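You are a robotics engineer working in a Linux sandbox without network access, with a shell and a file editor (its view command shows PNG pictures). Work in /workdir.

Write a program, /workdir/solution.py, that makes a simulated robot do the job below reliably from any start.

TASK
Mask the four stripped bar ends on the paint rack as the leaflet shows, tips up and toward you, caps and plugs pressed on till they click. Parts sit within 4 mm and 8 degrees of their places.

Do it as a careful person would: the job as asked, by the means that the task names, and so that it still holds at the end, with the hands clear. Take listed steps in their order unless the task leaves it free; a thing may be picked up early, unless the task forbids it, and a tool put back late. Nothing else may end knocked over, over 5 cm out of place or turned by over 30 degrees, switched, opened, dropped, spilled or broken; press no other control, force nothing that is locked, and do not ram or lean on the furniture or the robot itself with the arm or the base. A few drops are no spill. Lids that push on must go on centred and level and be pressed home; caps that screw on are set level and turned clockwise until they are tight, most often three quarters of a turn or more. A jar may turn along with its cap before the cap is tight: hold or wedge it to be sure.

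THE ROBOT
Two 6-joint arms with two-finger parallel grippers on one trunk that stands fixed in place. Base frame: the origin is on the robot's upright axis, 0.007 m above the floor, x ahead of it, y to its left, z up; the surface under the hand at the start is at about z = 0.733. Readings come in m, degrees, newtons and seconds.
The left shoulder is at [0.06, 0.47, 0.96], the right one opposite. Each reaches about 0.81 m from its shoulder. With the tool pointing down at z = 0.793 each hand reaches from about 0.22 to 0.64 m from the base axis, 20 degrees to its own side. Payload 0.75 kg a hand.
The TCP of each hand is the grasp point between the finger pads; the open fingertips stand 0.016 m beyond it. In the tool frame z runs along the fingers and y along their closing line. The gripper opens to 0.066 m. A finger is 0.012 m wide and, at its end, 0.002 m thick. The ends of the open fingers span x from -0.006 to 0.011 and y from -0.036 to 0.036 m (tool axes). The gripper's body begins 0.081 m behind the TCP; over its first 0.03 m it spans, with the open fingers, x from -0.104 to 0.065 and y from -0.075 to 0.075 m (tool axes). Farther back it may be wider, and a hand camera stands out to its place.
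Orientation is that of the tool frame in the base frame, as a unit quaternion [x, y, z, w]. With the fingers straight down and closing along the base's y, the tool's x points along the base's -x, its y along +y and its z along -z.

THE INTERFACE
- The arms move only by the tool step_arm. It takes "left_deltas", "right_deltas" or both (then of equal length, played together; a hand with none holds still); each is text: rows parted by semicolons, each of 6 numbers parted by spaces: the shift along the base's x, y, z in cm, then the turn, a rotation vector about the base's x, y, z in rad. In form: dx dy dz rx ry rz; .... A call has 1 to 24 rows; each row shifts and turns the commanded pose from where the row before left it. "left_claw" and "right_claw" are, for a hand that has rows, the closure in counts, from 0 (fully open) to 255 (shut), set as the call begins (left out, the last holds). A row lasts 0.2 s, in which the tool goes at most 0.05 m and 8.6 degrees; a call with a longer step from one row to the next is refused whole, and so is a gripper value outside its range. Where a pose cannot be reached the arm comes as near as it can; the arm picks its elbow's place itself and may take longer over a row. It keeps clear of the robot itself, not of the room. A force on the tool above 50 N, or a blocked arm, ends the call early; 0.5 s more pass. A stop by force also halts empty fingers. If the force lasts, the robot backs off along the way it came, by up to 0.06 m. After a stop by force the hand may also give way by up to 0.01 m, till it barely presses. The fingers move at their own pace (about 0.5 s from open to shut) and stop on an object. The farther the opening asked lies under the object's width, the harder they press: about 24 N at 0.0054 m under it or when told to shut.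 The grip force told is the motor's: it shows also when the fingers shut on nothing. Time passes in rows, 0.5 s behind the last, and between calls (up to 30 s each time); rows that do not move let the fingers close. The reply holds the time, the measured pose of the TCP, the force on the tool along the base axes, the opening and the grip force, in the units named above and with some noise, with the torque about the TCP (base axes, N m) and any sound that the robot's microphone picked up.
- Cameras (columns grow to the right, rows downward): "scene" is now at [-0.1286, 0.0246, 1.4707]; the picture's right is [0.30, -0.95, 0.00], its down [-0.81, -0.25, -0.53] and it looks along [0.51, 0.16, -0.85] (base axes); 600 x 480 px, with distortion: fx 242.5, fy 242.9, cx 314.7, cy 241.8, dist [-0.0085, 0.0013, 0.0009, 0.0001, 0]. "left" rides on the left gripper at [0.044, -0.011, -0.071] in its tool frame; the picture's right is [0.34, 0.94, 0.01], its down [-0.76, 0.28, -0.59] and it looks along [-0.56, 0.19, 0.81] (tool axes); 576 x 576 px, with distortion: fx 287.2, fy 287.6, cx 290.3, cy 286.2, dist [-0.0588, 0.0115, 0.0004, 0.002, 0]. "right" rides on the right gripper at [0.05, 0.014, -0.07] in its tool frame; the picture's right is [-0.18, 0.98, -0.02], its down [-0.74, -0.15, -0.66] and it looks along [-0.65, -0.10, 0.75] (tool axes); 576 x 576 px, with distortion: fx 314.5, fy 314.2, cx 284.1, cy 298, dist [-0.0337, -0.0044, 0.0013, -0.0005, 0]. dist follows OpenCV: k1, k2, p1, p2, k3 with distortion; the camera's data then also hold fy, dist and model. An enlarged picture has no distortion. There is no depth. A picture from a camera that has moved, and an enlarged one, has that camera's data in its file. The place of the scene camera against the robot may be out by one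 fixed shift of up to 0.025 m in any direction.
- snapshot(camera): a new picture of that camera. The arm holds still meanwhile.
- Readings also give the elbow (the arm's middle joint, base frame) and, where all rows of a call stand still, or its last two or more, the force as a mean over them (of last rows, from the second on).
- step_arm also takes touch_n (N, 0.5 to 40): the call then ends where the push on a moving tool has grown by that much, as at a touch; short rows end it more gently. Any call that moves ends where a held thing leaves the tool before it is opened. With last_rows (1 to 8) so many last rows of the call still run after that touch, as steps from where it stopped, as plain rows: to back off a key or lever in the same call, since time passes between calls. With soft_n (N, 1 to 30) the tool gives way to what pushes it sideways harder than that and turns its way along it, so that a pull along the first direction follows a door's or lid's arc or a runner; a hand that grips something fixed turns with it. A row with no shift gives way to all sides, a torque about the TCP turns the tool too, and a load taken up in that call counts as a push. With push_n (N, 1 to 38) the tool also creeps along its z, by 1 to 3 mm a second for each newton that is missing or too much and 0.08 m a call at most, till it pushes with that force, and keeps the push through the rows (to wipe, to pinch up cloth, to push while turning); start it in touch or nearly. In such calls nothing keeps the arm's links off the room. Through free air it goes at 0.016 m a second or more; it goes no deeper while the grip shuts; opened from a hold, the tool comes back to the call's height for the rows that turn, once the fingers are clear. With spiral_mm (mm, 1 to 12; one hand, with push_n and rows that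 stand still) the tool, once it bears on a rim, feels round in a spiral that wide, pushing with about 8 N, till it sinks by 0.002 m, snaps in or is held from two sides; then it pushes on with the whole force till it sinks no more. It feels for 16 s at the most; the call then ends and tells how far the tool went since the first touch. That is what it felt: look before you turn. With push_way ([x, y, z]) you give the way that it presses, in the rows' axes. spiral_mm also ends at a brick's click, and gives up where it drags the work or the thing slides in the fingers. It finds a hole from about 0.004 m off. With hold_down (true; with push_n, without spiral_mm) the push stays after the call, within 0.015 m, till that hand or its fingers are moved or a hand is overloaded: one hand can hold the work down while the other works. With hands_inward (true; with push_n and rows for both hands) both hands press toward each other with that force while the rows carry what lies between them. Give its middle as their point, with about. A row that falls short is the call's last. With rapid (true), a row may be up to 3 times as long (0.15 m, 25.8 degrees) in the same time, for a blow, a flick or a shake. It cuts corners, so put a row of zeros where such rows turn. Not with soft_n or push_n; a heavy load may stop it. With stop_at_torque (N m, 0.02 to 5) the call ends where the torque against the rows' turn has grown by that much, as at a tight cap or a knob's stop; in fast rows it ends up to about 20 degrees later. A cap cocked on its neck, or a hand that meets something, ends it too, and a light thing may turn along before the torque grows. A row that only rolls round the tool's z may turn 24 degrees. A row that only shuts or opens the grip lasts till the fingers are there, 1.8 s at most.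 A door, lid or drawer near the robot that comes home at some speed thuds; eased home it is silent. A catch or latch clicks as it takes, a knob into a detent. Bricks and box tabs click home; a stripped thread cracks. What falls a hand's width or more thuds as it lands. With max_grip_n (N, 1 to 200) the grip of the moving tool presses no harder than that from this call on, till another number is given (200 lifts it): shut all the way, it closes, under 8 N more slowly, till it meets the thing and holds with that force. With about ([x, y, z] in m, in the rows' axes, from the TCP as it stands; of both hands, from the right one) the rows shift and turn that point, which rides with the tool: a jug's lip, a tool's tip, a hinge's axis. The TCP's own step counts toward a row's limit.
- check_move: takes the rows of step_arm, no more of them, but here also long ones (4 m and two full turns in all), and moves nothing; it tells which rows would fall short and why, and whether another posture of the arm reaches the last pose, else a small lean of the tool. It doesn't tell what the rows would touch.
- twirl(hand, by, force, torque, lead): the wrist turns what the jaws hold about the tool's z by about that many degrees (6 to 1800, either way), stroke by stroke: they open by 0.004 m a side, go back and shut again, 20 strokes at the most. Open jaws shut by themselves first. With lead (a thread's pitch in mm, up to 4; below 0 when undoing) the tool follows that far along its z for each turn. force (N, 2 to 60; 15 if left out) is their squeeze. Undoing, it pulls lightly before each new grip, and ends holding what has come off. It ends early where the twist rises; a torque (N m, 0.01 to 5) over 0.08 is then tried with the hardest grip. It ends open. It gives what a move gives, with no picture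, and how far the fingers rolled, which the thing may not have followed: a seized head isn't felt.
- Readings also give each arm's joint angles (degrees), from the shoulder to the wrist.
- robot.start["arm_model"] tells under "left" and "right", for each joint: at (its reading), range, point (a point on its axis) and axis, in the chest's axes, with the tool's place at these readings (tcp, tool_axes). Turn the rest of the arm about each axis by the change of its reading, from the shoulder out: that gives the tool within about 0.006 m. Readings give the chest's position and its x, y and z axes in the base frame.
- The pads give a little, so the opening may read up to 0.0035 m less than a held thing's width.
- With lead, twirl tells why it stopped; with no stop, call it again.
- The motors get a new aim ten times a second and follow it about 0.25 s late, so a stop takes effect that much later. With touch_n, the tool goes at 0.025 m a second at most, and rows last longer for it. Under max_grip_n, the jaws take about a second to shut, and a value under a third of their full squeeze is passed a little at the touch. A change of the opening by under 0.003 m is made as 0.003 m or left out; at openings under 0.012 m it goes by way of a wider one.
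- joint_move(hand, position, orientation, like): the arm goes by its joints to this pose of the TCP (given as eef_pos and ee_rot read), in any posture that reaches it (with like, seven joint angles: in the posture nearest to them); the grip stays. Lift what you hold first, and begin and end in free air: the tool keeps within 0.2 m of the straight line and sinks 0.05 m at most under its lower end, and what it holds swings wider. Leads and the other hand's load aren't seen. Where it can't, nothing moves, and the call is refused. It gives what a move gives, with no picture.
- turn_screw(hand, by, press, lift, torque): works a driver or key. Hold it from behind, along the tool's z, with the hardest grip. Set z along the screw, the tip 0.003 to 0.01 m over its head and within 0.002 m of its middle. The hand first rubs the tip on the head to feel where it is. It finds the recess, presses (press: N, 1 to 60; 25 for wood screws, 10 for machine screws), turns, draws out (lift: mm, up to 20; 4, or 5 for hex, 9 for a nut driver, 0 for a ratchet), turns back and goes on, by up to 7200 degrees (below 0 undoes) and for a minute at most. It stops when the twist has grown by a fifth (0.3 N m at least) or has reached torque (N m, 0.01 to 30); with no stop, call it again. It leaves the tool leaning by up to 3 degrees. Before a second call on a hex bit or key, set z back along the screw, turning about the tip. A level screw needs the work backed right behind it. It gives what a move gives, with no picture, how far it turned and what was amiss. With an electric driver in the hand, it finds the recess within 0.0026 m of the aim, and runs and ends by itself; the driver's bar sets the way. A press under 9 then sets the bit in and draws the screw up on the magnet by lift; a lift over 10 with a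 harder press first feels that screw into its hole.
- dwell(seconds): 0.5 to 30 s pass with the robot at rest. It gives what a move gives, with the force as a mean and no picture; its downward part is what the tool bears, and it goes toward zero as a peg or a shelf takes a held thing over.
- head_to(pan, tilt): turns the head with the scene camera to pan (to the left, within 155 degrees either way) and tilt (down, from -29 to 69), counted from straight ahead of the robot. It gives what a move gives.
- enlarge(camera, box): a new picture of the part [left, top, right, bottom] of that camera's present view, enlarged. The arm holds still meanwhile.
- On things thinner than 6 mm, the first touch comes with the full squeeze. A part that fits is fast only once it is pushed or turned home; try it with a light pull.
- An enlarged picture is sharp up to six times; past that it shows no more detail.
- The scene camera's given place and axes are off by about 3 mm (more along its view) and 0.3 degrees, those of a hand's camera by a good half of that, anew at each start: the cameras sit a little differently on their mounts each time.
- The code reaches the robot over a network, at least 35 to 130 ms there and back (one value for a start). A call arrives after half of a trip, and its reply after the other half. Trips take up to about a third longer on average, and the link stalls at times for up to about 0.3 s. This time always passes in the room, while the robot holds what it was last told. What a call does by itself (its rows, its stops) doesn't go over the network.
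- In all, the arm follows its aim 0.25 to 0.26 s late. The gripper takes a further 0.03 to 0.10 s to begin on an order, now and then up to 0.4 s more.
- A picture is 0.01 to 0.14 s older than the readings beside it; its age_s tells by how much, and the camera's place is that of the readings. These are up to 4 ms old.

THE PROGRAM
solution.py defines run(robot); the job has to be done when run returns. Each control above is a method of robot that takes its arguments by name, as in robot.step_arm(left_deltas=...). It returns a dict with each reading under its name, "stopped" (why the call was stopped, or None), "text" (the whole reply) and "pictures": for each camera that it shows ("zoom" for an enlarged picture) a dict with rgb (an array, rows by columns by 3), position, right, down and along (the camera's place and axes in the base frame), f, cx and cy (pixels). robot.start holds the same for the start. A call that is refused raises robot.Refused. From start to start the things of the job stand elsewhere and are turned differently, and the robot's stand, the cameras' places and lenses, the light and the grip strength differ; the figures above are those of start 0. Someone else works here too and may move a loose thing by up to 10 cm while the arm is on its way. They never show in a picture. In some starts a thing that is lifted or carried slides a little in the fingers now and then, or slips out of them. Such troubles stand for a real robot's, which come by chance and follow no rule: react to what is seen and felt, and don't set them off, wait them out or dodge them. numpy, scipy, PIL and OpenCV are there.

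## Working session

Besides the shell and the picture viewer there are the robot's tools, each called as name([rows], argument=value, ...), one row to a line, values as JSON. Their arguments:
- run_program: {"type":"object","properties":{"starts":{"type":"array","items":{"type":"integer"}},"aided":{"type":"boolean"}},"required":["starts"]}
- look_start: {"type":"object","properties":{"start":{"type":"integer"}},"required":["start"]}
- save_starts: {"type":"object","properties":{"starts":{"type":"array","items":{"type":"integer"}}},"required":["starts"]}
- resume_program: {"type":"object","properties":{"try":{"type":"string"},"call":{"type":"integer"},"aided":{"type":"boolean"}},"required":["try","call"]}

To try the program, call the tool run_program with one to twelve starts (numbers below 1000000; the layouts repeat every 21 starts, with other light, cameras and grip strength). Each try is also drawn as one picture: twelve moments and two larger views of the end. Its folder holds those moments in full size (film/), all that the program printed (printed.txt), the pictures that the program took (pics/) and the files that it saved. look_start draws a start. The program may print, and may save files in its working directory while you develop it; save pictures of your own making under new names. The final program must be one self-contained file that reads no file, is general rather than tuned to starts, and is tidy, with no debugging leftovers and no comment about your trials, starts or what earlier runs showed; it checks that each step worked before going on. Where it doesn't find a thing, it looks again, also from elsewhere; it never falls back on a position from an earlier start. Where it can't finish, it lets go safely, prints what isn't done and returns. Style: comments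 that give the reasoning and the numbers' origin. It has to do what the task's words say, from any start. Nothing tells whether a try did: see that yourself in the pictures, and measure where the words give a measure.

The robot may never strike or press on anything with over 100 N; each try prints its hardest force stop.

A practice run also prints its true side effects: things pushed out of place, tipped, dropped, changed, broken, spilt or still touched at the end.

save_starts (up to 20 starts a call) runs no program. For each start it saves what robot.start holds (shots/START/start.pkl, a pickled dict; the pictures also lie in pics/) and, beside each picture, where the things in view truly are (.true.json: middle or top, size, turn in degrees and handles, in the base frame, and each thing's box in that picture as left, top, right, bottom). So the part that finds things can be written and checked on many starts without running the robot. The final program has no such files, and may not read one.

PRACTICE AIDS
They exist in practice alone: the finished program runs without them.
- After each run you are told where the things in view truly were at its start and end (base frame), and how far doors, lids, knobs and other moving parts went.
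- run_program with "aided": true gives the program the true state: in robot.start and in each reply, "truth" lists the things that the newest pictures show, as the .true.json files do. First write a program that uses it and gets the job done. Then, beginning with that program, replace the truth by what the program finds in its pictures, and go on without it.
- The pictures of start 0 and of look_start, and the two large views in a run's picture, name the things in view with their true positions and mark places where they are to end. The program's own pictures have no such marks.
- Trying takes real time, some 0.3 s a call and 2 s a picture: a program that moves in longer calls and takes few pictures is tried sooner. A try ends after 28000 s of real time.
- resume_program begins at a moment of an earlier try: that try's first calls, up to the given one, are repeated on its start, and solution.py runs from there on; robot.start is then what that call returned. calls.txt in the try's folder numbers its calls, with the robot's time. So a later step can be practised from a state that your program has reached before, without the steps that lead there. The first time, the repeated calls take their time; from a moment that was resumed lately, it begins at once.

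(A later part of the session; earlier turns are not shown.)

```bash
cd /workdir && wc -l src/*.py && ls runs | tail -20 && cat src/i_job.py
```

```text
   134 src/a_base.py
   171 src/b_shape.py
    83 src/c_robot.py
   185 src/d_picture.py
   404 src/e_world.py
   361 src/f_search.py
   551 src/g_plan.py
   241 src/h_arm.py
   643 src/i_job.py
  2773 total
041_start439
041_start440
042_start441
042_start442
042_start444
042_start445
042_start450
042_start452
042_start453
042_start455
042_start456
042_start457
042_start458
042_start460
mock0
mock10
mock12
mock3
mock7
mock9
# ---------------------------------------------------------------- the job

# How far under its width the grip is told to close on each kind, in mm. 3 mm gives about 6 N,
# which leaves the thin cap round; 8 mm gives the full force.
SQUEEZE = {"spindle": 8, "collar": 3.8, "bar": 8, "cap": 3, "plug": 8}
PATIENCE = {"spindle": 4, "collar": 2, "bar": 4, "cap": 2, "plug": 1}  # how often a stall is met with more force


def leaning(side, x, y, z, azimuth=0, lean=0):
    """A tool pose given for the right arm (m, degrees), mirrored for the left one."""
    mirror = -1 if side == "left" else 1
    return frame([x, mirror * y, z], rot(EZ * mirror * azimuth * DEG) @ rot(EY * (180 - lean) * DEG))


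def same_spin(kind, pose, like):
    """A part's pose with the spin of `like`, if the part is round."""
    return pose if kind == "bar" else spun(pose, like)


class Job:
    def __init__(self, robot):
        self.robot = robot
        self.world = World(robot.start)
        self.arms = {side: Arm(robot, self.world, side) for side in SIDES}
        self.wide = self.clutter = self.schedule = None
        self.tries = Counter()  # goes at mending each mounted part
        self.setbacks = 0       # mishaps since a part last went on
        self.snap_force = {}    # what each cap has clicked at

    # ---- getting about

    def travel(self, arm, tool, opening=None):
        """Take a hand, with what it holds, over everything to a pose in free air."""
        world, goal = self.world, arm.joints_for(tool, 0)
        if self.clutter is None:  # nothing is known yet, but the hands start well over the table
            return arm.follow(eased([arm.q] + joint_line(arm.q, goal))[1:])
        hand = [finger_points(opening or arm.opening), body_points(world, arm.side)]
        hand += [world.skin(thing.shape, inverse(arm.tool) @ world.pose(thing))[::7]
                 for thing in world.known() if thing.hand == arm.side]
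        room = Room(world, self.clutter)
        for _ in range(3):
            with suppress(FellShort):  # this can happen where the wrist is straight; from there it goes on well
                return arm.follow(route(room, arm.side, arm.q, goal, np.vstack(hand)), opening=opening)
        raise Mishap("the %s arm doesn't get there" % arm.side)

    def park(self, *sides):
        """Over its own shoulder's line a hand is out of the scene camera's view and the other's way."""
        for side in sides:
            tool = leaning(side, .3, -.45, self.world.table + .31)
            if np.linalg.norm(self.arms[side].tool[:3, 3] - tool[:3, 3]) > .04:
                self.travel(self.arms[side], tool)

    # ---- looking

    def overview(self):
        """The whole work area from the scene camera, put together from six enlarged parts."""
        self.park(*SIDES)
        corners = np.array([(x, y, self.world.table) for x in (.2, .84) for y in (-.56, .56)])
        pixels = self.wide.project(apply(inverse(self.wide.told), corners))
        low, high = np.maximum(pixels.min(0), 0), np.minimum(pixels.max(0), self.wide.size)
        tile = self.wide.size * ((high - low) / (2.85, 1.9) / self.wide.size).max()
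        boxes = [np.r_[u, v, u + tile[0], v + tile[1]] for v in (low[1], high[1] - tile[1])
                 for u in np.linspace(low[0], high[0] - tile[0], 3)]
        picture = Picture("scene", stitched([
            self.robot.enlarge(camera="scene", box=[int(edge) for edge in box])["pictures"]["zoom"] for box in boxes]))
        self.world.prepare(picture)
        return picture

    def get_to_know(self):
        """Find the things, then learn where the hands truly are."""
        world = self.world
        self.park(*SIDES)
        self.robot.head_to(pan=(0, 9, -9)[self.setbacks % 3], tilt=50)
        self.wide = Picture("scene", self.robot.snapshot(camera="scene")["pictures"]["scene"])
        picture = self.overview()
        find_upright(world, picture)
        if len(world.known()) < len(world.things) / 2:
            raise Mishap("most of the parts don't show")
        self.clutter = Clutter(world, picture)
        for arm in self.arms.values():
            self.calibrate(arm)
        if len(world.known()) < len(world.things):
            # A part that wasn't found is one of the patches of clutter that are under 5 cm wide.
            picture = self.take_stock(cv2.morphologyEx(self.clutter.bare, cv2.MORPH_CLOSE, np.ones((13, 13))))
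        self.clutter = Clutter(world, picture)
        self.schedule = Schedule(world, self.clutter)

    def viewpoints(self, side):
        """Tool poses in free air from which a hand's camera looks over the table."""
        room = Room(self.world, self.clutter)
        grid = product((.28, .36, .44, .52), (-.42, -.3, -.18, -.06, .06), self.world.table + np.array([.17, .25]),
                       (-60, 10, 80, 140), (0, 22))
        tools = [leaning(side, *entry) for entry in grid]
        return [tool for tool in tools
                if posture_cost(arm_joints(side, tool)) < 1.5 and room.hand_cost(side, tool, WIDEST, -.03 * EZ) < .1]

    def calibrate(self, arm):
        """Learn an arm's joint offsets from the four views that tell the most."""
        world, useful = self.world, 0
        views = [(tool, world.preview(arm.side, arm_joints(arm.side, tool))) for tool in self.viewpoints(arm.side)]
        for _ in range(10):
            # A bearing is good to about 2 mrad.
            gains = [np.linalg.slogdet(np.eye(len(H)) + H @ world.P @ H.T / .002 ** 2)[1] * (len(H) >= 8) for _, H in views]
            self.travel(arm, views.pop(np.argmax(gains))[0])
            useful += world.recognise(arm.picture())
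            if useful == 4:
                return self.park(arm.side)
        raise Mishap("the %s hand's camera doesn't show the parts" % arm.side)

    def look(self, arm, *bodies, but=()):
        """Look closely at some (kind, pose) and learn from what shows; returns the picture and the sightings."""
        picture = arm.picture(np.vstack([self.world.skin(SHAPES[kind], pose)[::10] for kind, pose in bodies]))
        return picture, self.world.observe(picture, [thing for thing in self.world.known() if thing not in but])

    def sees(self, arm, thing):
        """Look closely at a part; returns whether it shows about where it was."""
        self.world.loosen(thing.slot, spread([.7, .7, 0], [0, 0, .5]))
        picture, seen = self.look(arm, (thing.kind, self.world.pose(thing)))
        if thing in seen and thing.kind == "cap" and thing.seat is None:
            find_flipped(self.world, picture, thing)
        return thing in seen

    def look_at_held(self, arm, thing, *bodies, but=()):
        """See how a part sits in the fingers, where it may have slid or swung."""
        world = self.world
        held = inverse(arm.tool) @ world.pose(thing)
        to_origin = lever(held[:3, 3] - PAD)
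        world.loosen(thing.slot, to_origin @ spread([.6, .1, .6], [.4, 1.2, .4]) @ to_origin.T)
        picture, seen = self.look(arm, (thing.kind, world.pose(thing)), *bodies, but=[thing, *but])
        poses = [arm.tool @ frame(PAD + EZ * slid * MM, rot(EY * swing * DEG)) @ frame(-PAD) @ held
                 for slid in (-4, 0, 4) for swing in range(-44, 45, 4)]
        near = world.match(picture, [thing]).get(thing)
        wide = world.sight(picture, thing, poses, 8 * MM, floor=.36)
        if wide and (not near or wide.merit > 1.2 * near.merit):
            world.put_in_hand(thing, arm.side, inverse(arm.tool) @ world.from_picture(picture, wide.pose), spread(3, 4))
            near = wide
        if not near or not world.absorb(picture, {thing: near}):
            raise Mishap("the %s doesn't show in the hand" % thing.kind)
        return picture

    def look_at_seat(self, arm, thing, number):
        """See a held part and its seat in one picture; returns the seat, and what `aim` does for it."""
        world, kind = self.world, thing.kind
        bars = [world.mounted("bar", number)] if kind == "plug" else []
        picture = self.look_at_held(arm, thing, (kind, world.seat(kind, number) @ frame(EZ * TRAVEL[kind] * MM / 3)), but=bars)
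        if not all(find_swung(world, picture, bar, 10) for bar in bars):
            raise Mishap("a bar end's mouth doesn't show where it was")
        seat = world.seat(kind, number)
        home, point = self.aim(arm, thing, seat)
        if not np.isfinite(posture_cost(arm.joints_for(home, arm.q[3]), spare=0)):
            raise Mishap("the %s has turned too far in the fingers" % kind)
        return seat, home, point

    def inspect(self, arm, thing):
        """Look whether a part that was left on its seat is all the way on."""
        world, kind, number = self.world, thing.kind, thing.seat
        bars = [world.mounted("bar", number)] if kind == "plug" else []
        world.jostle(number)
        seat = world.seat(kind, number)
        picture, _ = self.look(arm, (kind, seat), (kind, seat @ frame(EZ * TRAVEL[kind] * MM)), but=[thing, *bars])
        if bars and find_swung(world, picture, thing, 20):
            world.observe(picture, bars)
        if not any(find_on_seat(world, picture, thing, number, swing) for swing in (6, 40)):
            raise Mishap("the %s doesn't show on its seat" % kind)

    def look_at_swing(self, arm, thing):
        """See how far a mounted bar end, or its plug, has swung round."""
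        world = self.world
        bar, plug = (world.mounted(kind, thing.seat) for kind in ("bar", "plug"))
        picture, _ = self.look(arm, (thing.kind, world.pose(thing)), but=[bar, plug])
        # From above, the bare tube mirrors the table, and its edges are faint.
        if not (plug and find_swung(world, picture, plug, 20) or find_swung(world, picture, bar, 20, floor=.3)):
            raise Mishap("a mounted %s doesn't show where it was" % thing.kind)

    def take_stock(self, bare=None):
        """Look over the whole table for what has moved or gone missing; returns the picture."""
        world, bare = self.world, self.clutter.bare if bare is None else bare
        picture = self.overview()
        for bar in world.known("bar"):
            if bar.seat is not None and not find_swung(world, picture, bar, 30):
                find_swung(world, picture, bar, 180)
        seen = world.observe(picture, world.known())
        for kind in (*ORDER[::-1], "holder"):  # from the top down, as each part hides those under it
            for thing in world.known(kind):
                if thing not in seen and not world.is_covered(thing) and world.in_view(picture, thing):
                    world.lose(thing)
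            if kind in ORDER and world.missing(kind):
                world.prepare(picture)
                find_mounted(world, picture, kind)
        world.prepare(picture)
        find_missing(world, picture, bare, .6)
        self.search_by_hand(bare)
        return picture

    def search_by_hand(self, bare):
        """What the scene camera can't see may show to a hand, most likely near where it last was.

        Each view takes in what the others left out, and makes do with a poorer fit.
        """
        world = self.world
        lost = [thing.last_place for thing in world.things if not thing.known]
        if not lost:
            return
        ground = np.array(list(product(np.arange(.22, .75, .03), np.arange(-.5, .51, .03), [world.table])))
        views, unseen = [], 1 + 30 * np.exp(-cKDTree(lost).query(ground[:, :2])[0] / .07)
        for side in SIDES:
            for tool in self.viewpoints(side):
                camera = tool @ world.mounts[side]
                places, steep = apply(inverse(camera), ground), unit(camera[:3, 3] - ground)[:, 2]
                views.append((side, tool, (abs(places[:, :2]).max(1) < .85 * places[:, 2]) * (steep > .6) * steep))
        for floor in np.linspace(.58, .5, 10):
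            side, tool, shown = views.pop(np.argmax([view[2] @ unseen for view in views]))
            unseen *= 1 - .8 * shown
            self.park(*set(SIDES) - {side})
            self.travel(self.arms[side], tool, WIDEST)
            picture = self.arms[side].picture()
            world.observe(picture, world.known())
            find_missing(world, picture, bare, floor)
            if len(world.known()) == len(world.things):
                return
        raise Mishap("a %s is nowhere to be seen" % next(thing.kind for thing in world.things if not thing.known))

    # ---- handling

    def approach(self, arm, thing, carry, way=way_up):
        """Hover over a part and look at it; returns the exact tool pose for the carry and the way back from it."""
        world, tool = self.world, carry.start @ inverse(carry.held)
        way = way(tool) if callable(way) else way
        self.park(*set(SIDES) - {arm.side})
        arm.parted = carry.opening
        self.travel(arm, shifted(tool, way), arm.parted)
        if thing.seat is not None and thing.kind in ("bar", "plug"):
            self.look_at_swing(arm, thing)
        elif thing.seat is not None:
            if world.is_cocked(thing, 5) and thing.kind == "cap" or not self.sees(arm, thing):
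                self.inspect(arm, thing)
        else:
            if not self.sees(arm, thing):
                world.lose(thing)
            if not thing.known or np.linalg.norm((world.pose(thing) - carry.start)[:3, 3]) > 6 * MM:
                raise Mishap("the %s isn't where it was" % thing.kind)
        return same_spin(thing.kind, world.pose(thing), carry.start) @ inverse(carry.held), way

    def descend(self, arm, tool, way):
        if arm.correction(shifted(tool, way), PAD, unit(way), 3 * MM, .02)[0] > 1:
            arm.line(shifted(tool, .8 * way))
        arm.line(shifted(tool, unit(way) * MM), 8 * MM)
        if not arm.settle(tool, across=1 * MM, along=1 * MM):
            arm.back_off(shifted(tool, way))
            raise Mishap("the fingers met something on their way down")

    def let_go(self, arm, way):
        arm.relax()
        arm.grip(arm.parted)
        arm.line(shifted(arm.tool, way))

    def pick(self, arm, thing, carry):
        world, kind = self.world, thing.kind
        width = WIDTH[kind] * world.scale * MM
        tool, way = self.approach(arm, thing, carry)
        self.descend(arm, tool, way)
        arm.grip(width - SQUEEZE[kind] * MM, gently=SQUEEZE[kind] < 5)
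        if not (arm.holds and -4.5 * MM < arm.opening - width < 2 * MM):  # the pads give by up to 3.5 mm
            self.let_go(arm, way)
            raise Mishap("the fingers missed the %s" % kind)
        held = inverse(arm.tool) @ tool @ carry.held
< truncated lines 298-375 >
...n entered
            before, step = left, min(left - end, 7 * MM if entered else 3.5 * MM)
            goal = frame(origin + axis * (left - step), rot(.03 * jams * hinge)) @ frame(-origin) @ home
            q = arm.correction(goal, point, axis, (1.2 if entered else .6) * MM, .7 * MM)[1]
            arm.follow(arm.wiggle(q, point) if stalled else [q], strain=arm.pushing(-axis * 1.5 * stalls, point))

    def push_in(self, arm, home, point, axis):
        """Push a held plug that has entered its tube on till it clicks.

        A push along its axis would bear the tip down, and the bar end's ring would prise the cap off.
        So the tip is raised by 3.5 mm, to the middle of its play, and pushed nearly level.
        """
        world, home = self.world, shifted(home, EZ * 3.5 * MM)
        snaps = world.snaps[world.at_pin]
        self.slide(arm, home, point, axis, TRAVEL["plug"] * world.scale * MM, MM, 0)
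        if world.snaps[world.at_pin] == snaps:
            arm.bear_on(arm.correction(home, point, axis, MM, MM)[1], -unit(axis * [1, 1, .4]), point,
                        (1.5, 3, 4.5, 6, 8, 10, 12, 15, 18))

    def slide_on(self, arm, thing, number, home, point, axis):
        """Slide a part that is lined up onto its seat; returns whether it is on.

        A part that catches on the rim turns in the fingers, or pushes a bar end aside, while the
        hand goes on as if all were well. So unless it clicks, a picture has to show it entered.
        """
        world, kind, snaps = self.world, thing.kind, self.world.snaps[number]
        travel, end = TRAVEL[kind] * world.scale * MM, let_go_at(world, kind)
        halt = {"bar": travel - 9 * MM, "plug": travel - 4 * MM}.get(kind, end)
        if not self.slide(arm, home, point, axis, travel, halt, PATIENCE[kind]):
            return False
        if kind == "plug" and world.snaps[number] == snaps:
            self.push_in(arm, home, point, axis)
        if world.snaps[number] > snaps:
            return True
        world.jostle(number)
        seat, home, point = self.look_at_seat(arm, thing, number)
        place = (inverse(seat) @ world.pose(thing))[:3, 3]
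        if np.hypot(*place[:2]) > 3.5 * MM or travel - place[2] < .4 * (travel - halt) - MM * (kind == "collar"):
            return False
        if kind == "bar":
            self.slide(arm, home, point, axis, travel, end, PATIENCE[kind])
        if kind == "collar":  # let go more than about 1.3 mm off centre, it cocks and hangs
            arm.settle(shifted(home, axis * end), point, axis, .6 * MM, 1.3 * MM, tries=10)
        return True

    def mount(self, arm, thing, carry, number):
        world, kind = self.world, thing.kind
        way = way_off(world, kind, carry.end)
        self.bring(arm, thing, carry, way)
        world.at_pin = number
        for _ in range(5):
            there, home, point, axis = self.line_up(arm, thing, number)
            try:
                if there and self.slide_on(arm, thing, number, home, point, axis):
                    break
            except Mishap:
                if not arm.holds:
                    self.let_go(arm, way)
                    raise
            arm.relax()
            arm.back_off(shifted(home, way - axis * 8 * MM))
            world.jostle(number)
        else:
            raise Mishap("the %s doesn't go on" % kind)
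        world.put_on_seat(thing, number, spun(world.seat(kind, number), world.pose(thing)))
        self.let_go(arm, way - axis * let_go_at(world, kind))
        self.inspect(arm, thing)

    def get_at(self, thing, carry, way):
        """Hover over a mounted part; returns the arm, its exact tool pose at the part, and the way back."""
        if not carry.side:
            raise Mishap("no hand can get at a mounted %s" % thing.kind)
        arm, self.world.at_pin = self.arms[carry.side], thing.seat
        return arm, *self.approach(arm, thing, carry, way)

    def take_hold(self, thing, squeeze):
        """Close the fingers on a mounted part, to so many mm under its width; returns what get_at does."""
        planner, room = self.schedule.planners[thing.kind], self.schedule.room([thing])
        way = self.world.seat("plug", thing.seat)[:3, 2] * .03 if thing.kind == "plug" else way_up
        arm, tool, way = self.get_at(thing, planner.carry(planner.stations(room, self.world.pose(thing), way)), way)
        self.descend(arm, tool, way)
        arm.grip((WIDTH[thing.kind] * self.world.scale - squeeze) * MM, gently=squeeze < 5)
        return arm, tool, way

    def press(self, thing):
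        """Press a cap or collar down with the fingertips. A grip would squash it.

        A collar that hangs is cocked, and only jams harder under an even push. It drops once its
        high side is brought down.
        """
        world, kind, number, tip = self.world, thing.kind, thing.seat, TIP_CORNERS[1]
        first, last, uphill = press_stroke(world, thing)
        planner, axis = Planner(world, kind, presses(kind, world.scale)), first[:3, 2]
        proud = world.proud(thing)
        way = way_off(world, kind, first) - axis * (proud - 5 * MM)
        stations = planner.stations(self.schedule.room([thing]), shifted(last, axis * 2 * MM), way)
        for station in stations:
            station.favour(last[:3, 3], uphill)
        carry = planner.carry(stations)
        arm = self.get_at(thing, carry, way)[0]
        if abs(world.proud(thing) - proud) > 3 * MM:
            return  # it has slid meanwhile, and where it is now there may be no room for these fingertips
        if kind == "cap" and self.tries[thing] == 1 and world.is_cocked(thing, 10):
            return  # this second view bears out that it has to be put on anew
        tool, goal = (spun(pose, carry.start) @ inverse(carry.held) for pose in press_stroke(world, thing)[:2])
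        arm.line(shifted(tool, axis * 4 * MM), 8 * MM)
        if arm.settle(shifted(tool, axis * 2.5 * MM), tip, axis, (1.5 if kind == "cap" else .8) * MM, 2 * MM):
            stroke = tool[:3, 3] - goal[:3, 3]
            self.slide(arm, goal, tip, unit(stroke), np.linalg.norm(stroke), 0, 3 if kind == "collar" else 0)
            if kind == "cap" and world.clicks_owed(number) > 0:
                self.snap_on(arm, thing, goal, axis)
        arm.relax()
        arm.line(shifted(goal, way))
        self.inspect(arm, thing)

    def snap_on(self, arm, cap, goal, axis):
        """Bear on a cap till it clicks. One that has clicked before won't need much more than it did then."""
        tip, snaps = TIP_CORNERS[1], self.world.snaps[cap.seat]
        forces = range(3, min(self.snap_force.get(cap, 27), 27) + 7, 3)
        force = arm.bear_on(arm.correction(goal, tip, axis, MM, MM)[1], -axis, tip, forces)
        if self.world.snaps[cap.seat] > snaps:
            self.snap_force[cap] = max(force, self.snap_force.get(cap, 12))

    def remount(self, thing):
        """Lift off a cap or collar that is too cocked to be pressed, and put it on anew; False if no hand can."""
        planner, room, number = self.schedule.planners[thing.kind], self.schedule.room([thing]), thing.seat
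        carry = planner.carry(planner.stations(room, self.world.pose(thing)), planner.seat_stations(room, number))
        if carry.side:
            self.pick(self.arms[carry.side], thing, carry)
            self.mount(self.arms[carry.side], thing, carry, number)
        return bool(carry.side)

    def reseat(self, thing):
        """Take a mounted spindle, bar end or plug again and guide it home."""
        world, kind, number = self.world, thing.kind, thing.seat
        axis = world.seat(kind, number)[:3, 2]
        arm, tool, way = self.take_hold(thing, 3 if kind == "bar" else SQUEEZE[kind])
        pose, proud = world.pose(thing), max(world.proud(thing), 0)
        home = spun(world.seat(kind, number), pose) @ inverse(pose) @ tool
        arm.line(shifted(home, axis * proud), 4 * MM, strain=STILL)
        if kind == "plug":
            self.push_in(arm, home, PAD, axis)
        else:
            self.slide(arm, home, apply(inverse(tool), pose[:3, 3]), axis, proud, 0, PATIENCE[kind])
        self.let_go(arm, way)
        self.inspect(arm, thing)

    def square(self, bar):
        """Turn a mounted bar end square to the rack, between fingers that are too loose to lever it.

        It is taken by its plug if it has one: there the fingers' play makes the smallest angle.
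        """
        world, plug = self.world, self.world.mounted("plug", bar.seat)
        handle = plug if plug and plug.home else bar
        arm, tool, way = self.take_hold(handle, -.5)
        pose = world.pose(handle)
        world.swing(bar.seat, -world.skew(bar))
        goal = world.pose(handle) @ inverse(pose) @ tool
        arm.line(goal, 4 * MM)
        arm.settle(goal, PAD, world.pose(bar)[:3, 1], 2.5 * MM, .4 * MM, tries=4)
        self.let_go(arm, way)
        self.look_at_swing(arm, handle)

    # ---- the whole

    def needs_press(self, thing):
        """Whether a part is on its seat but not home. A cap that has popped may need it anew."""
        world, number = self.world, thing.seat
        if number is None or thing.kind not in CLICKING or not thing.home:
            return number is not None and not thing.home
        plugged = world.mounted("plug", number)
        suspect = thing.kind == "plug" or world.pops[number] or not plugged
        return suspect and world.clicks_owed(number) > 0 and self.tries[thing, world.pops[number]] < (2 if plugged else 4)

    def is_askew(self, thing, degrees):
        return thing.kind == "bar" and thing.seat is not None and abs(self.world.skew(thing)) > degrees * DEG

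    def mend(self, thing, degrees):
        """Have another go at a mounted part that isn't home, or off square by over so many degrees.

        Returns False if it needs none, or has had enough of them.
        """
        world, turns = self.world, self.tries[thing, "turns"]
        if self.needs_press(thing) and self.tries[thing] < 8:
            self.tries.update([thing, (thing, world.pops[thing.seat])])
            limit = 10 if thing.kind == "cap" else 15 if self.tries[thing] == 5 else 40
            if thing.kind not in PRESSED_TOP:
                self.reseat(thing)
            elif not (self.tries[thing] > (thing.kind == "cap") and world.is_cocked(thing, limit) and self.remount(thing)):
                self.press(thing)
        elif self.is_askew(thing, max(degrees, 1 + .4 * turns)) and turns < 8:
            self.tries[thing, "turns"] += 1
            self.square(thing)
        else:
            return False
        return True

    def move_next(self, kind):
        thing, carry, number = self.schedule.next_carry(kind)
        self.tries[thing, "moves"] += 1
        if self.tries[thing, "moves"] > 14:
            raise Mishap("a %s can't be brought to its place" % thing.kind)
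        if not carry.side:
            return self.sweep(thing)
        arm = self.arms[carry.side]
        try:
            self.pick(arm, thing, carry)
            if number is None:
                self.set_down(arm, thing, carry)
            else:
                self.mount(arm, thing, carry, number)
                self.setbacks = 0
        except Mishap:
            self.schedule.planners[thing.kind].shun(carry)
            raise

    def next_step(self):
        """Do the first thing that is still to be done; False if there is none."""
        world = self.world
        for kind in ORDER:
            if any(self.mend(thing, 6) for thing in world.known(kind)):
                return True
            if world.open_seats(kind):
                self.move_next(kind)
                return True
            if kind != ORDER[-1] and not self.tries[kind]:  # each finished step is looked over once
                self.tries[kind] += 1
                self.take_stock()
                return True
        self.take_stock()
        # A bar end that is a degree off square has its plug 2 mm out of place.
        return any(world.open_seats(kind) for kind in ORDER) or any(self.mend(thing, 1) for thing in world.known())

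    def put_away(self, arm, thing):
        """Set a held part down on a free spot: upright if the hand can, else as it is held."""
        world, kind, pose = self.world, thing.kind, self.world.pose(thing)
        ways = Ways((inverse(arm.tool) @ pose)[None], np.zeros(1), [arm.parted])
        planner, room = Planner(world, kind, ways, [arm.side]), self.schedule.room(done=ORDER)
        for poses in (upright_poses(kind), *halfway_poses(world, thing), lying(world, kind, EZ * 4 * MM, -pose[2, :3], 45)):
            carry = planner.to_table(room, poses)
            if carry.side:
                return self.set_down(arm, thing, carry)
        raise Mishap("there is no place to set the %s down" % kind)

    def free_hands(self):
        world = self.world
        for arm in self.arms.values():
            arm.relax()
            thing = world.held(arm.side)
            if thing and arm.holds:
                self.put_away(arm, thing)
            elif thing:
                world.lose(thing)
            # Broken off at a part, the fingers may still grip it, reach under it or be wedged on it.
            if arm.asked < arm.parted or world.squeeze[arm.side] > 5:
                arm.grip(max(arm.parted, arm.opening + 8 * MM))

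    def undone(self):
        """What is still amiss, in words."""
        world = self.world
        faults = ["no %s on pin %d" % (kind, number + 1) for kind in ORDER for number in world.open_seats(kind)]
        faults += ["the %s on pin %d is out of place" % (thing.kind, thing.seat + 1) for thing in world.known()
                   if thing.seat is not None and (not thing.home or self.is_askew(thing, 4))]
        return faults + ["a click is missing on pin %d" % (number + 1) for number in range(4) if world.clicks_owed(number) > 0]

    def work(self):
        """Go through the job. After each mishap, free the hands, see how things stand and go on from there."""
        for _ in range(40):
            try:
                if self.schedule:
                    self.free_hands()
                    self.take_stock()
                else:
                    self.get_to_know()
                while self.next_step():
                    pass
                return
            except (Mishap, self.robot.Refused) as mishap:
                print("Setback:", mishap)
                self.setbacks += 1
                if self.setbacks > 7:
                    return

    def finish(self):
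        for _ in range(3):
            with suppress(Mishap, self.robot.Refused):
                self.free_hands()
                self.park(*SIDES)
                break
        faults = self.undone()
        print("Not done: " + "; ".join(faults) if faults else "All four bar ends are masked.")


def run(robot):
    cv2.setNumThreads(1)
    job = Job(robot)
    try:
        job.work()
    finally:
        job.finish()
```

```bash
cd /workdir && sed -n 295,380p src/i_job.py
```

```text
        pose = world.pose(thing)
        if pose[2, 2] > .9:
            pose = standing(kind, np.r_[pose[:2, 3], world.table], heading(pose[:3, 0]))
        world.put_on_table(thing, pose, 3, lies_flat=pose[2, 2] > .9)
        self.let_go(arm, way_up(tool))

    def sweep(self, thing):
        carry, way = self.schedule.sweep(thing)
        arm = self.arms[carry.side]
        tool, way = self.approach(arm, thing, carry, way)
        self.descend(arm, tool, way)
        self.world.lose(thing)
        stroke = (carry.end - carry.start)[:3, 3]
        arm.line(shifted(tool, stroke), 4 * MM, strain=STILL)
        arm.back_off(shifted(tool, way + .6 * stroke))
        self.take_stock()

    def line_up(self, arm, thing, number):
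        """Hold a part 2 mm before its seat, by pictures that show both.

        Returns whether it got there, the tool's pose with the part home, the part's origin in the
        tool, and the seat's axis.
        """
        world, kind = self.world, thing.kind
        travel = TRAVEL[kind] * world.scale * MM
        for gap, across in ((8 * MM, 2 * MM), (2 * MM, .9 * MM)):
            seat, home, point = self.look_at_seat(arm, thing, number)
            axis = seat[:3, 2]
            goal = shifted(home, axis * (travel + gap))
            if gap > 5 * MM:
                arm.line(goal, 6 * MM)
            there = arm.settle(goal, point, axis, across, gap / 4 + 1.3 * MM)
        return there, home, point, axis

    def slide(self, arm, home, point, axis, travel, end, patience):
        """Edge a part along its seat till it is `end` short of home; returns whether it has entered.

        Steps are short till it is past the chamfers. Each time it stalls it is wiggled, under 1.5 N more.
        A part that is held off its axis jams like a drawer, so the grip's side is then raised by 3 in 100.
        """
        stalls, jams, before, step = 0, 0, np.inf, 0
        origin = apply(home, point)
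        hinge = np.cross(apply(home, PAD) - origin, axis) / (50 * MM)
        while True:
            left = (apply(arm.tool, point) - origin) @ axis
            entered = left < travel - min(5 * MM, .6 * (travel - end))
            stalled = before - left < .25 * step
            stalls, jams = stalls + stalled, jams + (stalled and entered and left > end + 3 * MM)
            if left < end + .9 * MM or stalls > patience + entered:
                return entered
            before, step = left, min(left - end, 7 * MM if entered else 3.5 * MM)
            goal = frame(origin + axis * (left - step), rot(.03 * jams * hinge)) @ frame(-origin) @ home
            q = arm.correction(goal, point, axis, (1.2 if entered else .6) * MM, .7 * MM)[1]
            arm.follow(arm.wiggle(q, point) if stalled else [q], strain=arm.pushing(-axis * 1.5 * stalls, point))

    def push_in(self, arm, home, point, axis):
        """Push a held plug that has entered its tube on till it clicks.

        A push along its axis would bear the tip down, and the bar end's ring would prise the cap off.
        So the tip is raised by 3.5 mm, to the middle of its play, and pushed nearly level.
        """
        world, home = self.world, shifted(home, EZ * 3.5 * MM)
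        snaps = world.snaps[world.at_pin]
        self.slide(arm, home, point, axis, TRAVEL["plug"] * world.scale * MM, MM, 0)
        if world.snaps[world.at_pin] == snaps:
            arm.bear_on(arm.correction(home, point, axis, MM, MM)[1], -unit(axis * [1, 1, .4]), point,
                        (1.5, 3, 4.5, 6, 8, 10, 12, 15, 18))

    def slide_on(self, arm, thing, number, home, point, axis):
        """Slide a part that is lined up onto its seat; returns whether it is on.

        A part that catches on the rim turns in the fingers, or pushes a bar end aside, while the
        hand goes on as if all were well. So unless it clicks, a picture has to show it entered.
        """
        world, kind, snaps = self.world, thing.kind, self.world.snaps[number]
        travel, end = TRAVEL[kind] * world.scale * MM, let_go_at(world, kind)
        halt = {"bar": travel - 9 * MM, "plug": travel - 4 * MM}.get(kind, end)
        if not self.slide(arm, home, point, axis, travel, halt, PATIENCE[kind]):
            return False
        if kind == "plug" and world.snaps[number] == snaps:
            self.push_in(arm, home, point, axis)
        if world.snaps[number] > snaps:
            return True
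        world.jostle(number)
        seat, home, point = self.look_at_seat(arm, thing, number)
        place = (inverse(seat) @ world.pose(thing))[:3, 3]
```

```bash
cd /workdir && cat src/h_arm.py && cat src/a_base.py
```

```text
# ---------------------------------------------------------------- moving

def friction(q):
    """How far each joint's command has to lead it to move it, and how far gravity takes it along.

    Measured by reversing the joints; both grow with the lever of the weight that a joint bears.
    """
    forearm = .7 * FOREARM * np.sin(q[1] + q[2])
    whole = forearm + UPPER_ARM[0] * np.cos(q[1]) + UPPER_ARM[2] * np.sin(q[1])
    return (np.array([.12, .5 + 1.65 * whole, .33 + .5 * forearm, .06, .16, .02]) * DEG,
            np.array([0, 3 * whole, 2.7 * forearm, 0, 0, 0]) * DEG)


STIFFNESS = np.array([43, 265, 227, 78, 37, 10.4])      # N m a radian, from how the joints give under load
SCATTER = np.array([.06, .12, .16, .05, .1, .05]) * DEG  # of where a joint that was moved comes to rest
STILL = np.zeros(6)


def past_straight_wrist(path):
    """The robot finds its joints from the poses, which near a straight wrist leave both rolls open.

    So the wrist is taken through there in one row of 8 degrees, with the other joints at rest.
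    """
    path = path[:1] + [q for q in path[1:-1] if abs(q[4]) > 4 * DEG] + path[-1:]
    safe = path[:1]
    for a, b in zip(path, path[1:]):
        if a[4] * b[4] < 0:
            straight = a + (b - a) * a[4] / (a[4] - b[4])
            safe += [straight + np.eye(6)[4] * np.sign(q[4]) * 4 * DEG for q in (a, b)]
        safe.append(b)
    return safe


class Arm:
    """Moves one tool to true poses.

    A joint starts to move only once its command leads it by its friction band. So the rows carry
    that lead along, and turn it round wherever the joint turns round. The joints are also springs
    of very different stiffness: to push straight, each is wound up by its own share of the force.
    """

    def __init__(self, robot, world, side):
        self.robot, self.world, self.side = robot, world, side
        self.lens = robot.start["pictures"][side]
        self.lead = np.zeros(6)    # command less joint angle, without gravity's share
        self.strain = np.zeros(6)  # the part of the lead that is meant to push
        self.asked = WIDEST        # the opening that the grip was last told
        self.parted = WIDEST       # the opening that the fingers came with, and let go with
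        self.wary = False          # it was stopped, and hasn't got away from there yet
        self.reply = robot.start

    @property
    def q(self):
        return self.world.joints[self.side] + self.world.x[World.OFFSETS[self.side]]

    @property
    def tool(self):
        return self.world.tool(self.side)[0]

    @property
    def opening(self):
        return self.world.opening[self.side]

    @property
    def holds(self):
        return self.opening > self.asked and self.world.squeeze[self.side] > 2

    def joints_for(self, tool, roll_near):
        q = arm_joints(self.side, nudged(tool, -self.world.x[World.WOBBLE[self.side]]), roll_near)
        if not ((q > JOINT_LOW) & (q < JOINT_HIGH)).all():
            raise Mishap("a pose is out of the %s arm's reach" % self.side)
        return q

    def send(self, rows, opening=None, **options):
        """Play rows of twists (m, rad)."""
        if opening is not None:
            self.asked = opening
            options[self.side + "_claw"] = int(np.clip(round(255 * (1 - opening / WIDEST)), 0, 255))
        for first in range(0, len(rows), 24):
            options[self.side + "_deltas"] = ";".join(
                "%.2f %.2f %.2f %.3f %.3f %.3f" % (*row[:3] * 100, *row[3:]) for row in rows[first:first + 24])
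            self.reply = self.robot.step_arm(**options)
            self.world.read(self.reply)
            stopped = self.reply["stopped"]
            if stopped or "out of reach" in self.reply["text"]:
                self.lead, self.strain = STILL, STILL  # the robot has set the command to where the arm is
                self.wary = bool(stopped)
                raise (Mishap if stopped else FellShort)("the %s arm was %s" % (self.side, stopped or "out of reach"))

    def rows(self, commands):
        """Rows that take the command from the first of these true joint angles through the others.

        A stop takes effect 0.25 s late. So a hand that may still be caught sets out slowly.
        """
        offsets = self.world.x[World.OFFSETS[self.side]]
        at, *goals = (arm_pose(self.side, q)[0] for q in past_straight_wrist([q - offsets for q in commands]))
        rows = []
        for goal in goals:
            whole, stride = twist_between(at, goal), .006 if self.wary and len(rows) < 14 else .049
            for left in range(int(max(np.linalg.norm(whole[:3]) / stride, np.linalg.norm(whole[3:]) / .147)), -1, -1):
                row = twist_between(at, goal) / (left + 1)
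                rows.append(np.r_[row[:3].round(4), row[3:].round(3)])  # as the robot rounds them
                at = nudged(at, rows[-1])
        return rows

    def follow(self, path, opening=None, strain=None):
        """Go through a list of true joint angles; in touch with something if a strain is given."""
        start = q = self.q
        band, sag = friction(q)
        # A joint that is to stay is eased off its band's edge, or the command's jitter would move it.
        idle = np.maximum(band - 2.5 * SCATTER, 0)
        lead, way = np.clip(self.lead - self.strain, -idle, idle), np.zeros(6)
        commands, strains = [q + self.lead - sag], np.linspace(self.strain, STILL if strain is None else strain, len(path) + 1)
        for goal, self.strain in zip(path, strains[1:]):
            way = np.where(abs(goal - q) > .02 * DEG, np.sign(goal - q), way)
            if len(commands) == 1:
                commands.append(q + np.where(way, way * band, lead) + strains[0] - sag)
            q, (band, sag) = goal, friction(goal)
            commands.append(q + np.where(way, way * band, lead) + self.strain - sag)
        self.send(self.rows(commands) + [STILL], opening)
        self.lead = commands[-1] + sag - self.q
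        if strain is None:  # in free air a joint that has moved shows where its band ends
            gone = abs(self.q - start)
            self.wary &= gone[:3].max() < 5 * DEG
            trust = np.clip(gone / DEG, .4, 1) * (gone > SCATTER / 2) * abs(way)
            self.lead = np.clip(self.lead + trust * (way * band - self.lead), -band, band)

    def line(self, goal, step=10 * MM, **options):
        start, path = self.tool, [self.q]
        whole = twist_between(start, goal)
        n = int(max(np.linalg.norm(whole[:3]) / step, np.linalg.norm(whole[3:]) / .1)) + 1
        for i in range(n):
            path.append(self.joints_for(nudged(start, whole * (i + 1) / n), path[-1][3]))
        self.follow(eased(path)[1:], **options)

    def correction(self, goal, point, axis, across, along):
        """How far the tool's `point` is from where goal puts it, in units of the given distances
        (and of 0.7 degrees), and the joint angles that set it right.

        Each of the big joints scatters by a mm at the tool, so it is moved only where that pays.
        """
        weight = np.eye(6) / (.7 * DEG)
        weight[:3, :3] = (np.eye(3) - np.outer(axis, axis)) / across + np.outer(axis, axis) / along
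        weight = weight @ lever(goal[:3, :3] @ point)
        now, per_joint = arm_pose(self.side, self.q)
        error, A = weight @ twist_between(self.tool, goal), weight @ per_joint
        choices = []
        for big in product((0, 1), repeat=3):
            used, change, rest = A * np.r_[big, 1, 1, 1], np.zeros(6), error
            for _ in range(2):
                change += np.linalg.solve(used.T @ used + np.eye(6) / (8 * DEG) ** 2, used.T @ rest)
                rest = error - weight @ twist_between(now, arm_pose(self.side, self.q + change)[0])
            choices.append((rest @ rest + np.sum((used * SCATTER) ** 2) / 2, tuple(change)))
        return max(np.linalg.norm(error[:3]), np.linalg.norm(error[3:]) / 1.5), self.q + min(choices)[1]

    def settle(self, goal, point=PAD, axis=EZ, across=.7 * MM, along=1.2 * MM, tries=8):
        """Edge the tool on until its `point` is within these distances of where goal puts it.

        Returns whether it came near that. A hand that stays 7 mm off is caught, and isn't driven on.
        """
        for done in range(tries + 1):
            error, q = self.correction(goal, point, axis, across, along)
            caught = done > 0 and np.linalg.norm(apply(goal, point) - apply(self.tool, point)) > 7 * MM
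            if error < 1 + .08 * done or caught or done == tries:
                return error < 3 and not caught
            self.follow([q])

    def back_off(self, goal):
        """Draw back from something in the way. The first move may do little more than take the load off."""
        for _ in range(2):
            self.line(goal, 6 * MM)

    def pushing(self, force, point):
        """The strain with which the tool pushes by this force at its `point`."""
        tool, per_joint = arm_pose(self.side, self.q)
        return force @ (lever(tool[:3, :3] @ point) @ per_joint)[:3] / STIFFNESS

    def wiggle(self, q, point):
        """A path round these joint angles on which the wrist takes the tool's `point` about 2 mm out."""
        tool, per_joint = arm_pose(self.side, q)
        levers = np.linalg.norm((lever(tool[:3, :3] @ point) @ per_joint)[:3, 3:5], axis=0)
        roll, pitch = np.eye(6)[3:5] * np.minimum(2 * MM / levers, DEG)[:, None]
        return [q + pitch, q + roll, q - pitch, q - roll, q]

    def bear_on(self, q, direction, point, forces):
        """From these joint angles push with each of the forces in turn, till something clicks or gives way.

        The command is moved against any sideways drift of the tool's `point`. Returns the last force.
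        """
        world, (band, sag) = self.world, friction(q)
        snaps, (tool, per_joint) = world.snaps[world.at_pin], arm_pose(self.side, q)
        per_shift = np.linalg.pinv(lever(tool[:3, :3] @ point) @ per_joint, .005)[:, :3]
        with suppress(Mishap):  # the robot's own limit may end the push
            for force in forces:
                self.strain = self.pushing(direction * force, point)
                command = q + self.strain + np.clip(2 * self.strain, -band, band) - sag
                self.send(self.rows([self.q + self.lead - sag, command]) + [STILL])
                self.lead = command + sag - self.q
                drift = apply(arm_pose(self.side, self.q)[0], point) - apply(tool, point)
                if world.snaps[world.at_pin] > snaps or np.linalg.norm(drift) > 9 * MM:
                    break
                q = q - .6 * per_shift @ (drift - direction * (drift @ direction))
            self.relax()
        return force

    def relax(self):
        """Stop pushing, so that the hand won't jump when it lets go."""
        if self.strain.any() or (abs(self.lead) > friction(self.q)[0] + .7 * DEG).any():
            self.follow([self.q], strain=STILL)

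    def grip(self, opening, gently=False):
        """Under a force limit the fingers close more slowly, and so don't strike what they are to hold lightly."""
        # The gripper can be late to begin, and a jolt as the fingers meet a part can stop the call.
        for _ in range(3):
            with suppress(Mishap):
                self.send(2 * [STILL], opening, max_grip_n=14 if gently else 200)
                if self.holds or abs(self.opening - opening) < 2.6 * MM:
                    return
        raise Mishap("the %s hand's fingers are stuck" % self.side)

    def picture(self, points=None):
        """A picture from this hand, enlarged on these points if there are any."""
        world, lens = self.world, self.lens
        size = np.shape(lens["rgb"])[0]
        middle, half = np.full(2, size / 2), size / 2
        if points is not None:
            seen = apply(inverse(self.tool @ world.mounts[self.side]), points)
            seen[:, 2] = np.maximum(seen[:, 2], .02)
            pixels = np.clip(lens["f"] * seen[:, :2] / seen[:, 2:] + (lens["cx"], lens["cy"]), 0, size)
            half = min(np.ptp(pixels, axis=0).max() / 2 + lens["f"] * .025 / seen[:, 2].mean(), half)
            middle = np.clip((pixels.min(0) + pixels.max(0)) / 2, half, size - half)
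        box = [int(edge) for edge in np.r_[middle - half, middle + half]]
        reply = self.robot.enlarge(camera=self.side, box=box)
        world.hear(reply)
        picture = Picture(self.side, reply["pictures"]["zoom"])
        tool = picture.told @ inverse(world.mounts[self.side])
        world.joints[self.side] = refined_joints(self.side, world.joints[self.side], tool)
        world.prepare(picture)
        return picture


"""Mask four bar ends on the paint rack.

The leaflet's order, each step on all four pins: wooden spindle, rubber collar, bar end (square to
the rack, tip up and toward the robot), cap pressed on till it clicks, plug pushed in till it clicks.

The fits leave about 1 mm of play, while the hands lie millimetres and degrees from their readings.
So no move trusts the readings alone:
- Each part has a model, whose outline is fitted to the edges in the pictures. The models' sizes
  are in mm at a common scale of 1; the true scale and the table's height are measured each time.
- One Kalman filter (World) turns these fits into the poses of all things and the arms' errors.
- A part is lined up by pictures that show both it and its seat, and then eased on. The soft joints
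  serve as springs: a force is made by commanding beyond the touch (Arm).
- Grasps and paths are chosen by reach and by clearance from all that is on the table (Planner).
- Each step is checked by sight, grip width and clicks. After a mishap the hands are freed, the
  table is looked over, and the work goes on from what is seen (Job).
"""
from collections import Counter, namedtuple
from contextlib import suppress
from itertools import combinations, permutations, product

import cv2
import numpy as np
from scipy.linalg import block_diag
from scipy.spatial import ConvexHull, cKDTree
from scipy.spatial.transform import Rotation

MM = 1e-3
DEG = np.pi / 180
EX, EY, EZ = np.eye(3)


class Mishap(Exception):
    """A step did not go as planned; the job takes stock and tries again."""


class FellShort(Mishap):
    """The robot found no joint angles for a row, and ended the call there."""


# ---------------------------------------------------------------- geometry

def unit(v):
    return v / np.maximum(np.linalg.norm(v, axis=-1, keepdims=True), 1e-12)


def rot(vector):
    """Rotation matrix of a rotation vector."""
    return cv2.Rodrigues(np.array(vector, float))[0]


def rotvec(R):
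    """Rotation vector of a rotation matrix."""
    return cv2.Rodrigues(np.ascontiguousarray(R[:3, :3]))[0].ravel()


def skew(v):
    return np.array([[0, -v[2], v[1]], [v[2], 0, -v[0]], [-v[1], v[0], 0]])


def frame(p=(0, 0, 0), R=np.eye(3)):
    T = np.eye(4)
    T[:3, :3], T[:3, 3] = R, p
    return T


def inverse(T):
    return frame(-T[:3, :3].T @ T[:3, 3], T[:3, :3].T)


def apply(T, points):
    return points @ T[:3, :3].T + T[:3, 3]


def shifted(T, shift):
    return frame(T[:3, 3] + shift, T[:3, :3])


def nudged(T, twist):
    """T shifted by twist[:3] and turned about its own origin by twist[3:]."""
    return frame(T[:3, 3] + twist[:3], rot(twist[3:]) @ T[:3, :3])


def spun(pose, like):
    """The pose turned about its own z to be as near to `like` as it can."""
    y = unit(np.cross(pose[:3, 2], like[:3, 0]))
    return frame(pose[:3, 3], np.c_[np.cross(y, pose[:3, 2]), y, pose[:3, 2]])


def twist_between(A, B):
    """The twist that nudges A into B."""
    return np.concatenate([B[:3, 3] - A[:3, 3], rotvec(B[:3, :3] @ A[:3, :3].T)])


def lever(arm):
    """Carries a twist over to a point that lies `arm` away."""
    L = np.eye(6)
    L[:3, 3:] = -skew(arm)
    return L


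def both(R):
    """Turns a twist's two halves by R."""
    B = np.zeros((6, 6))
    B[:3, :3] = B[3:, 3:] = R[:3, :3]
    return B


def spread(mm, degrees):
    """Covariance of a twist from its standard deviations."""
    return np.diag(np.r_[np.ones(3) * mm * MM, np.ones(3) * degrees * DEG] ** 2)


def steps(first, last, longest):
    """Evenly spaced values from first to last, no farther apart than `longest`."""
    return np.linspace(first, last, int(abs(last - first) / longest) + 2)


def eased(path):
    """The path with its last step slowed down, so that nothing swings past its end."""
    return list(path[:-1]) + [path[-2] + (path[-1] - path[-2]) * part for part in (.6, .9, 1)]


def heading(v):
    return np.arctan2(v[..., 1], v[..., 0])


def angle_between(a, b):
    return np.arccos(np.clip(unit(a) @ unit(b), -1, 1))


def wrapped(angle):
    return (angle + np.pi) % (2 * np.pi) - np.pi
```

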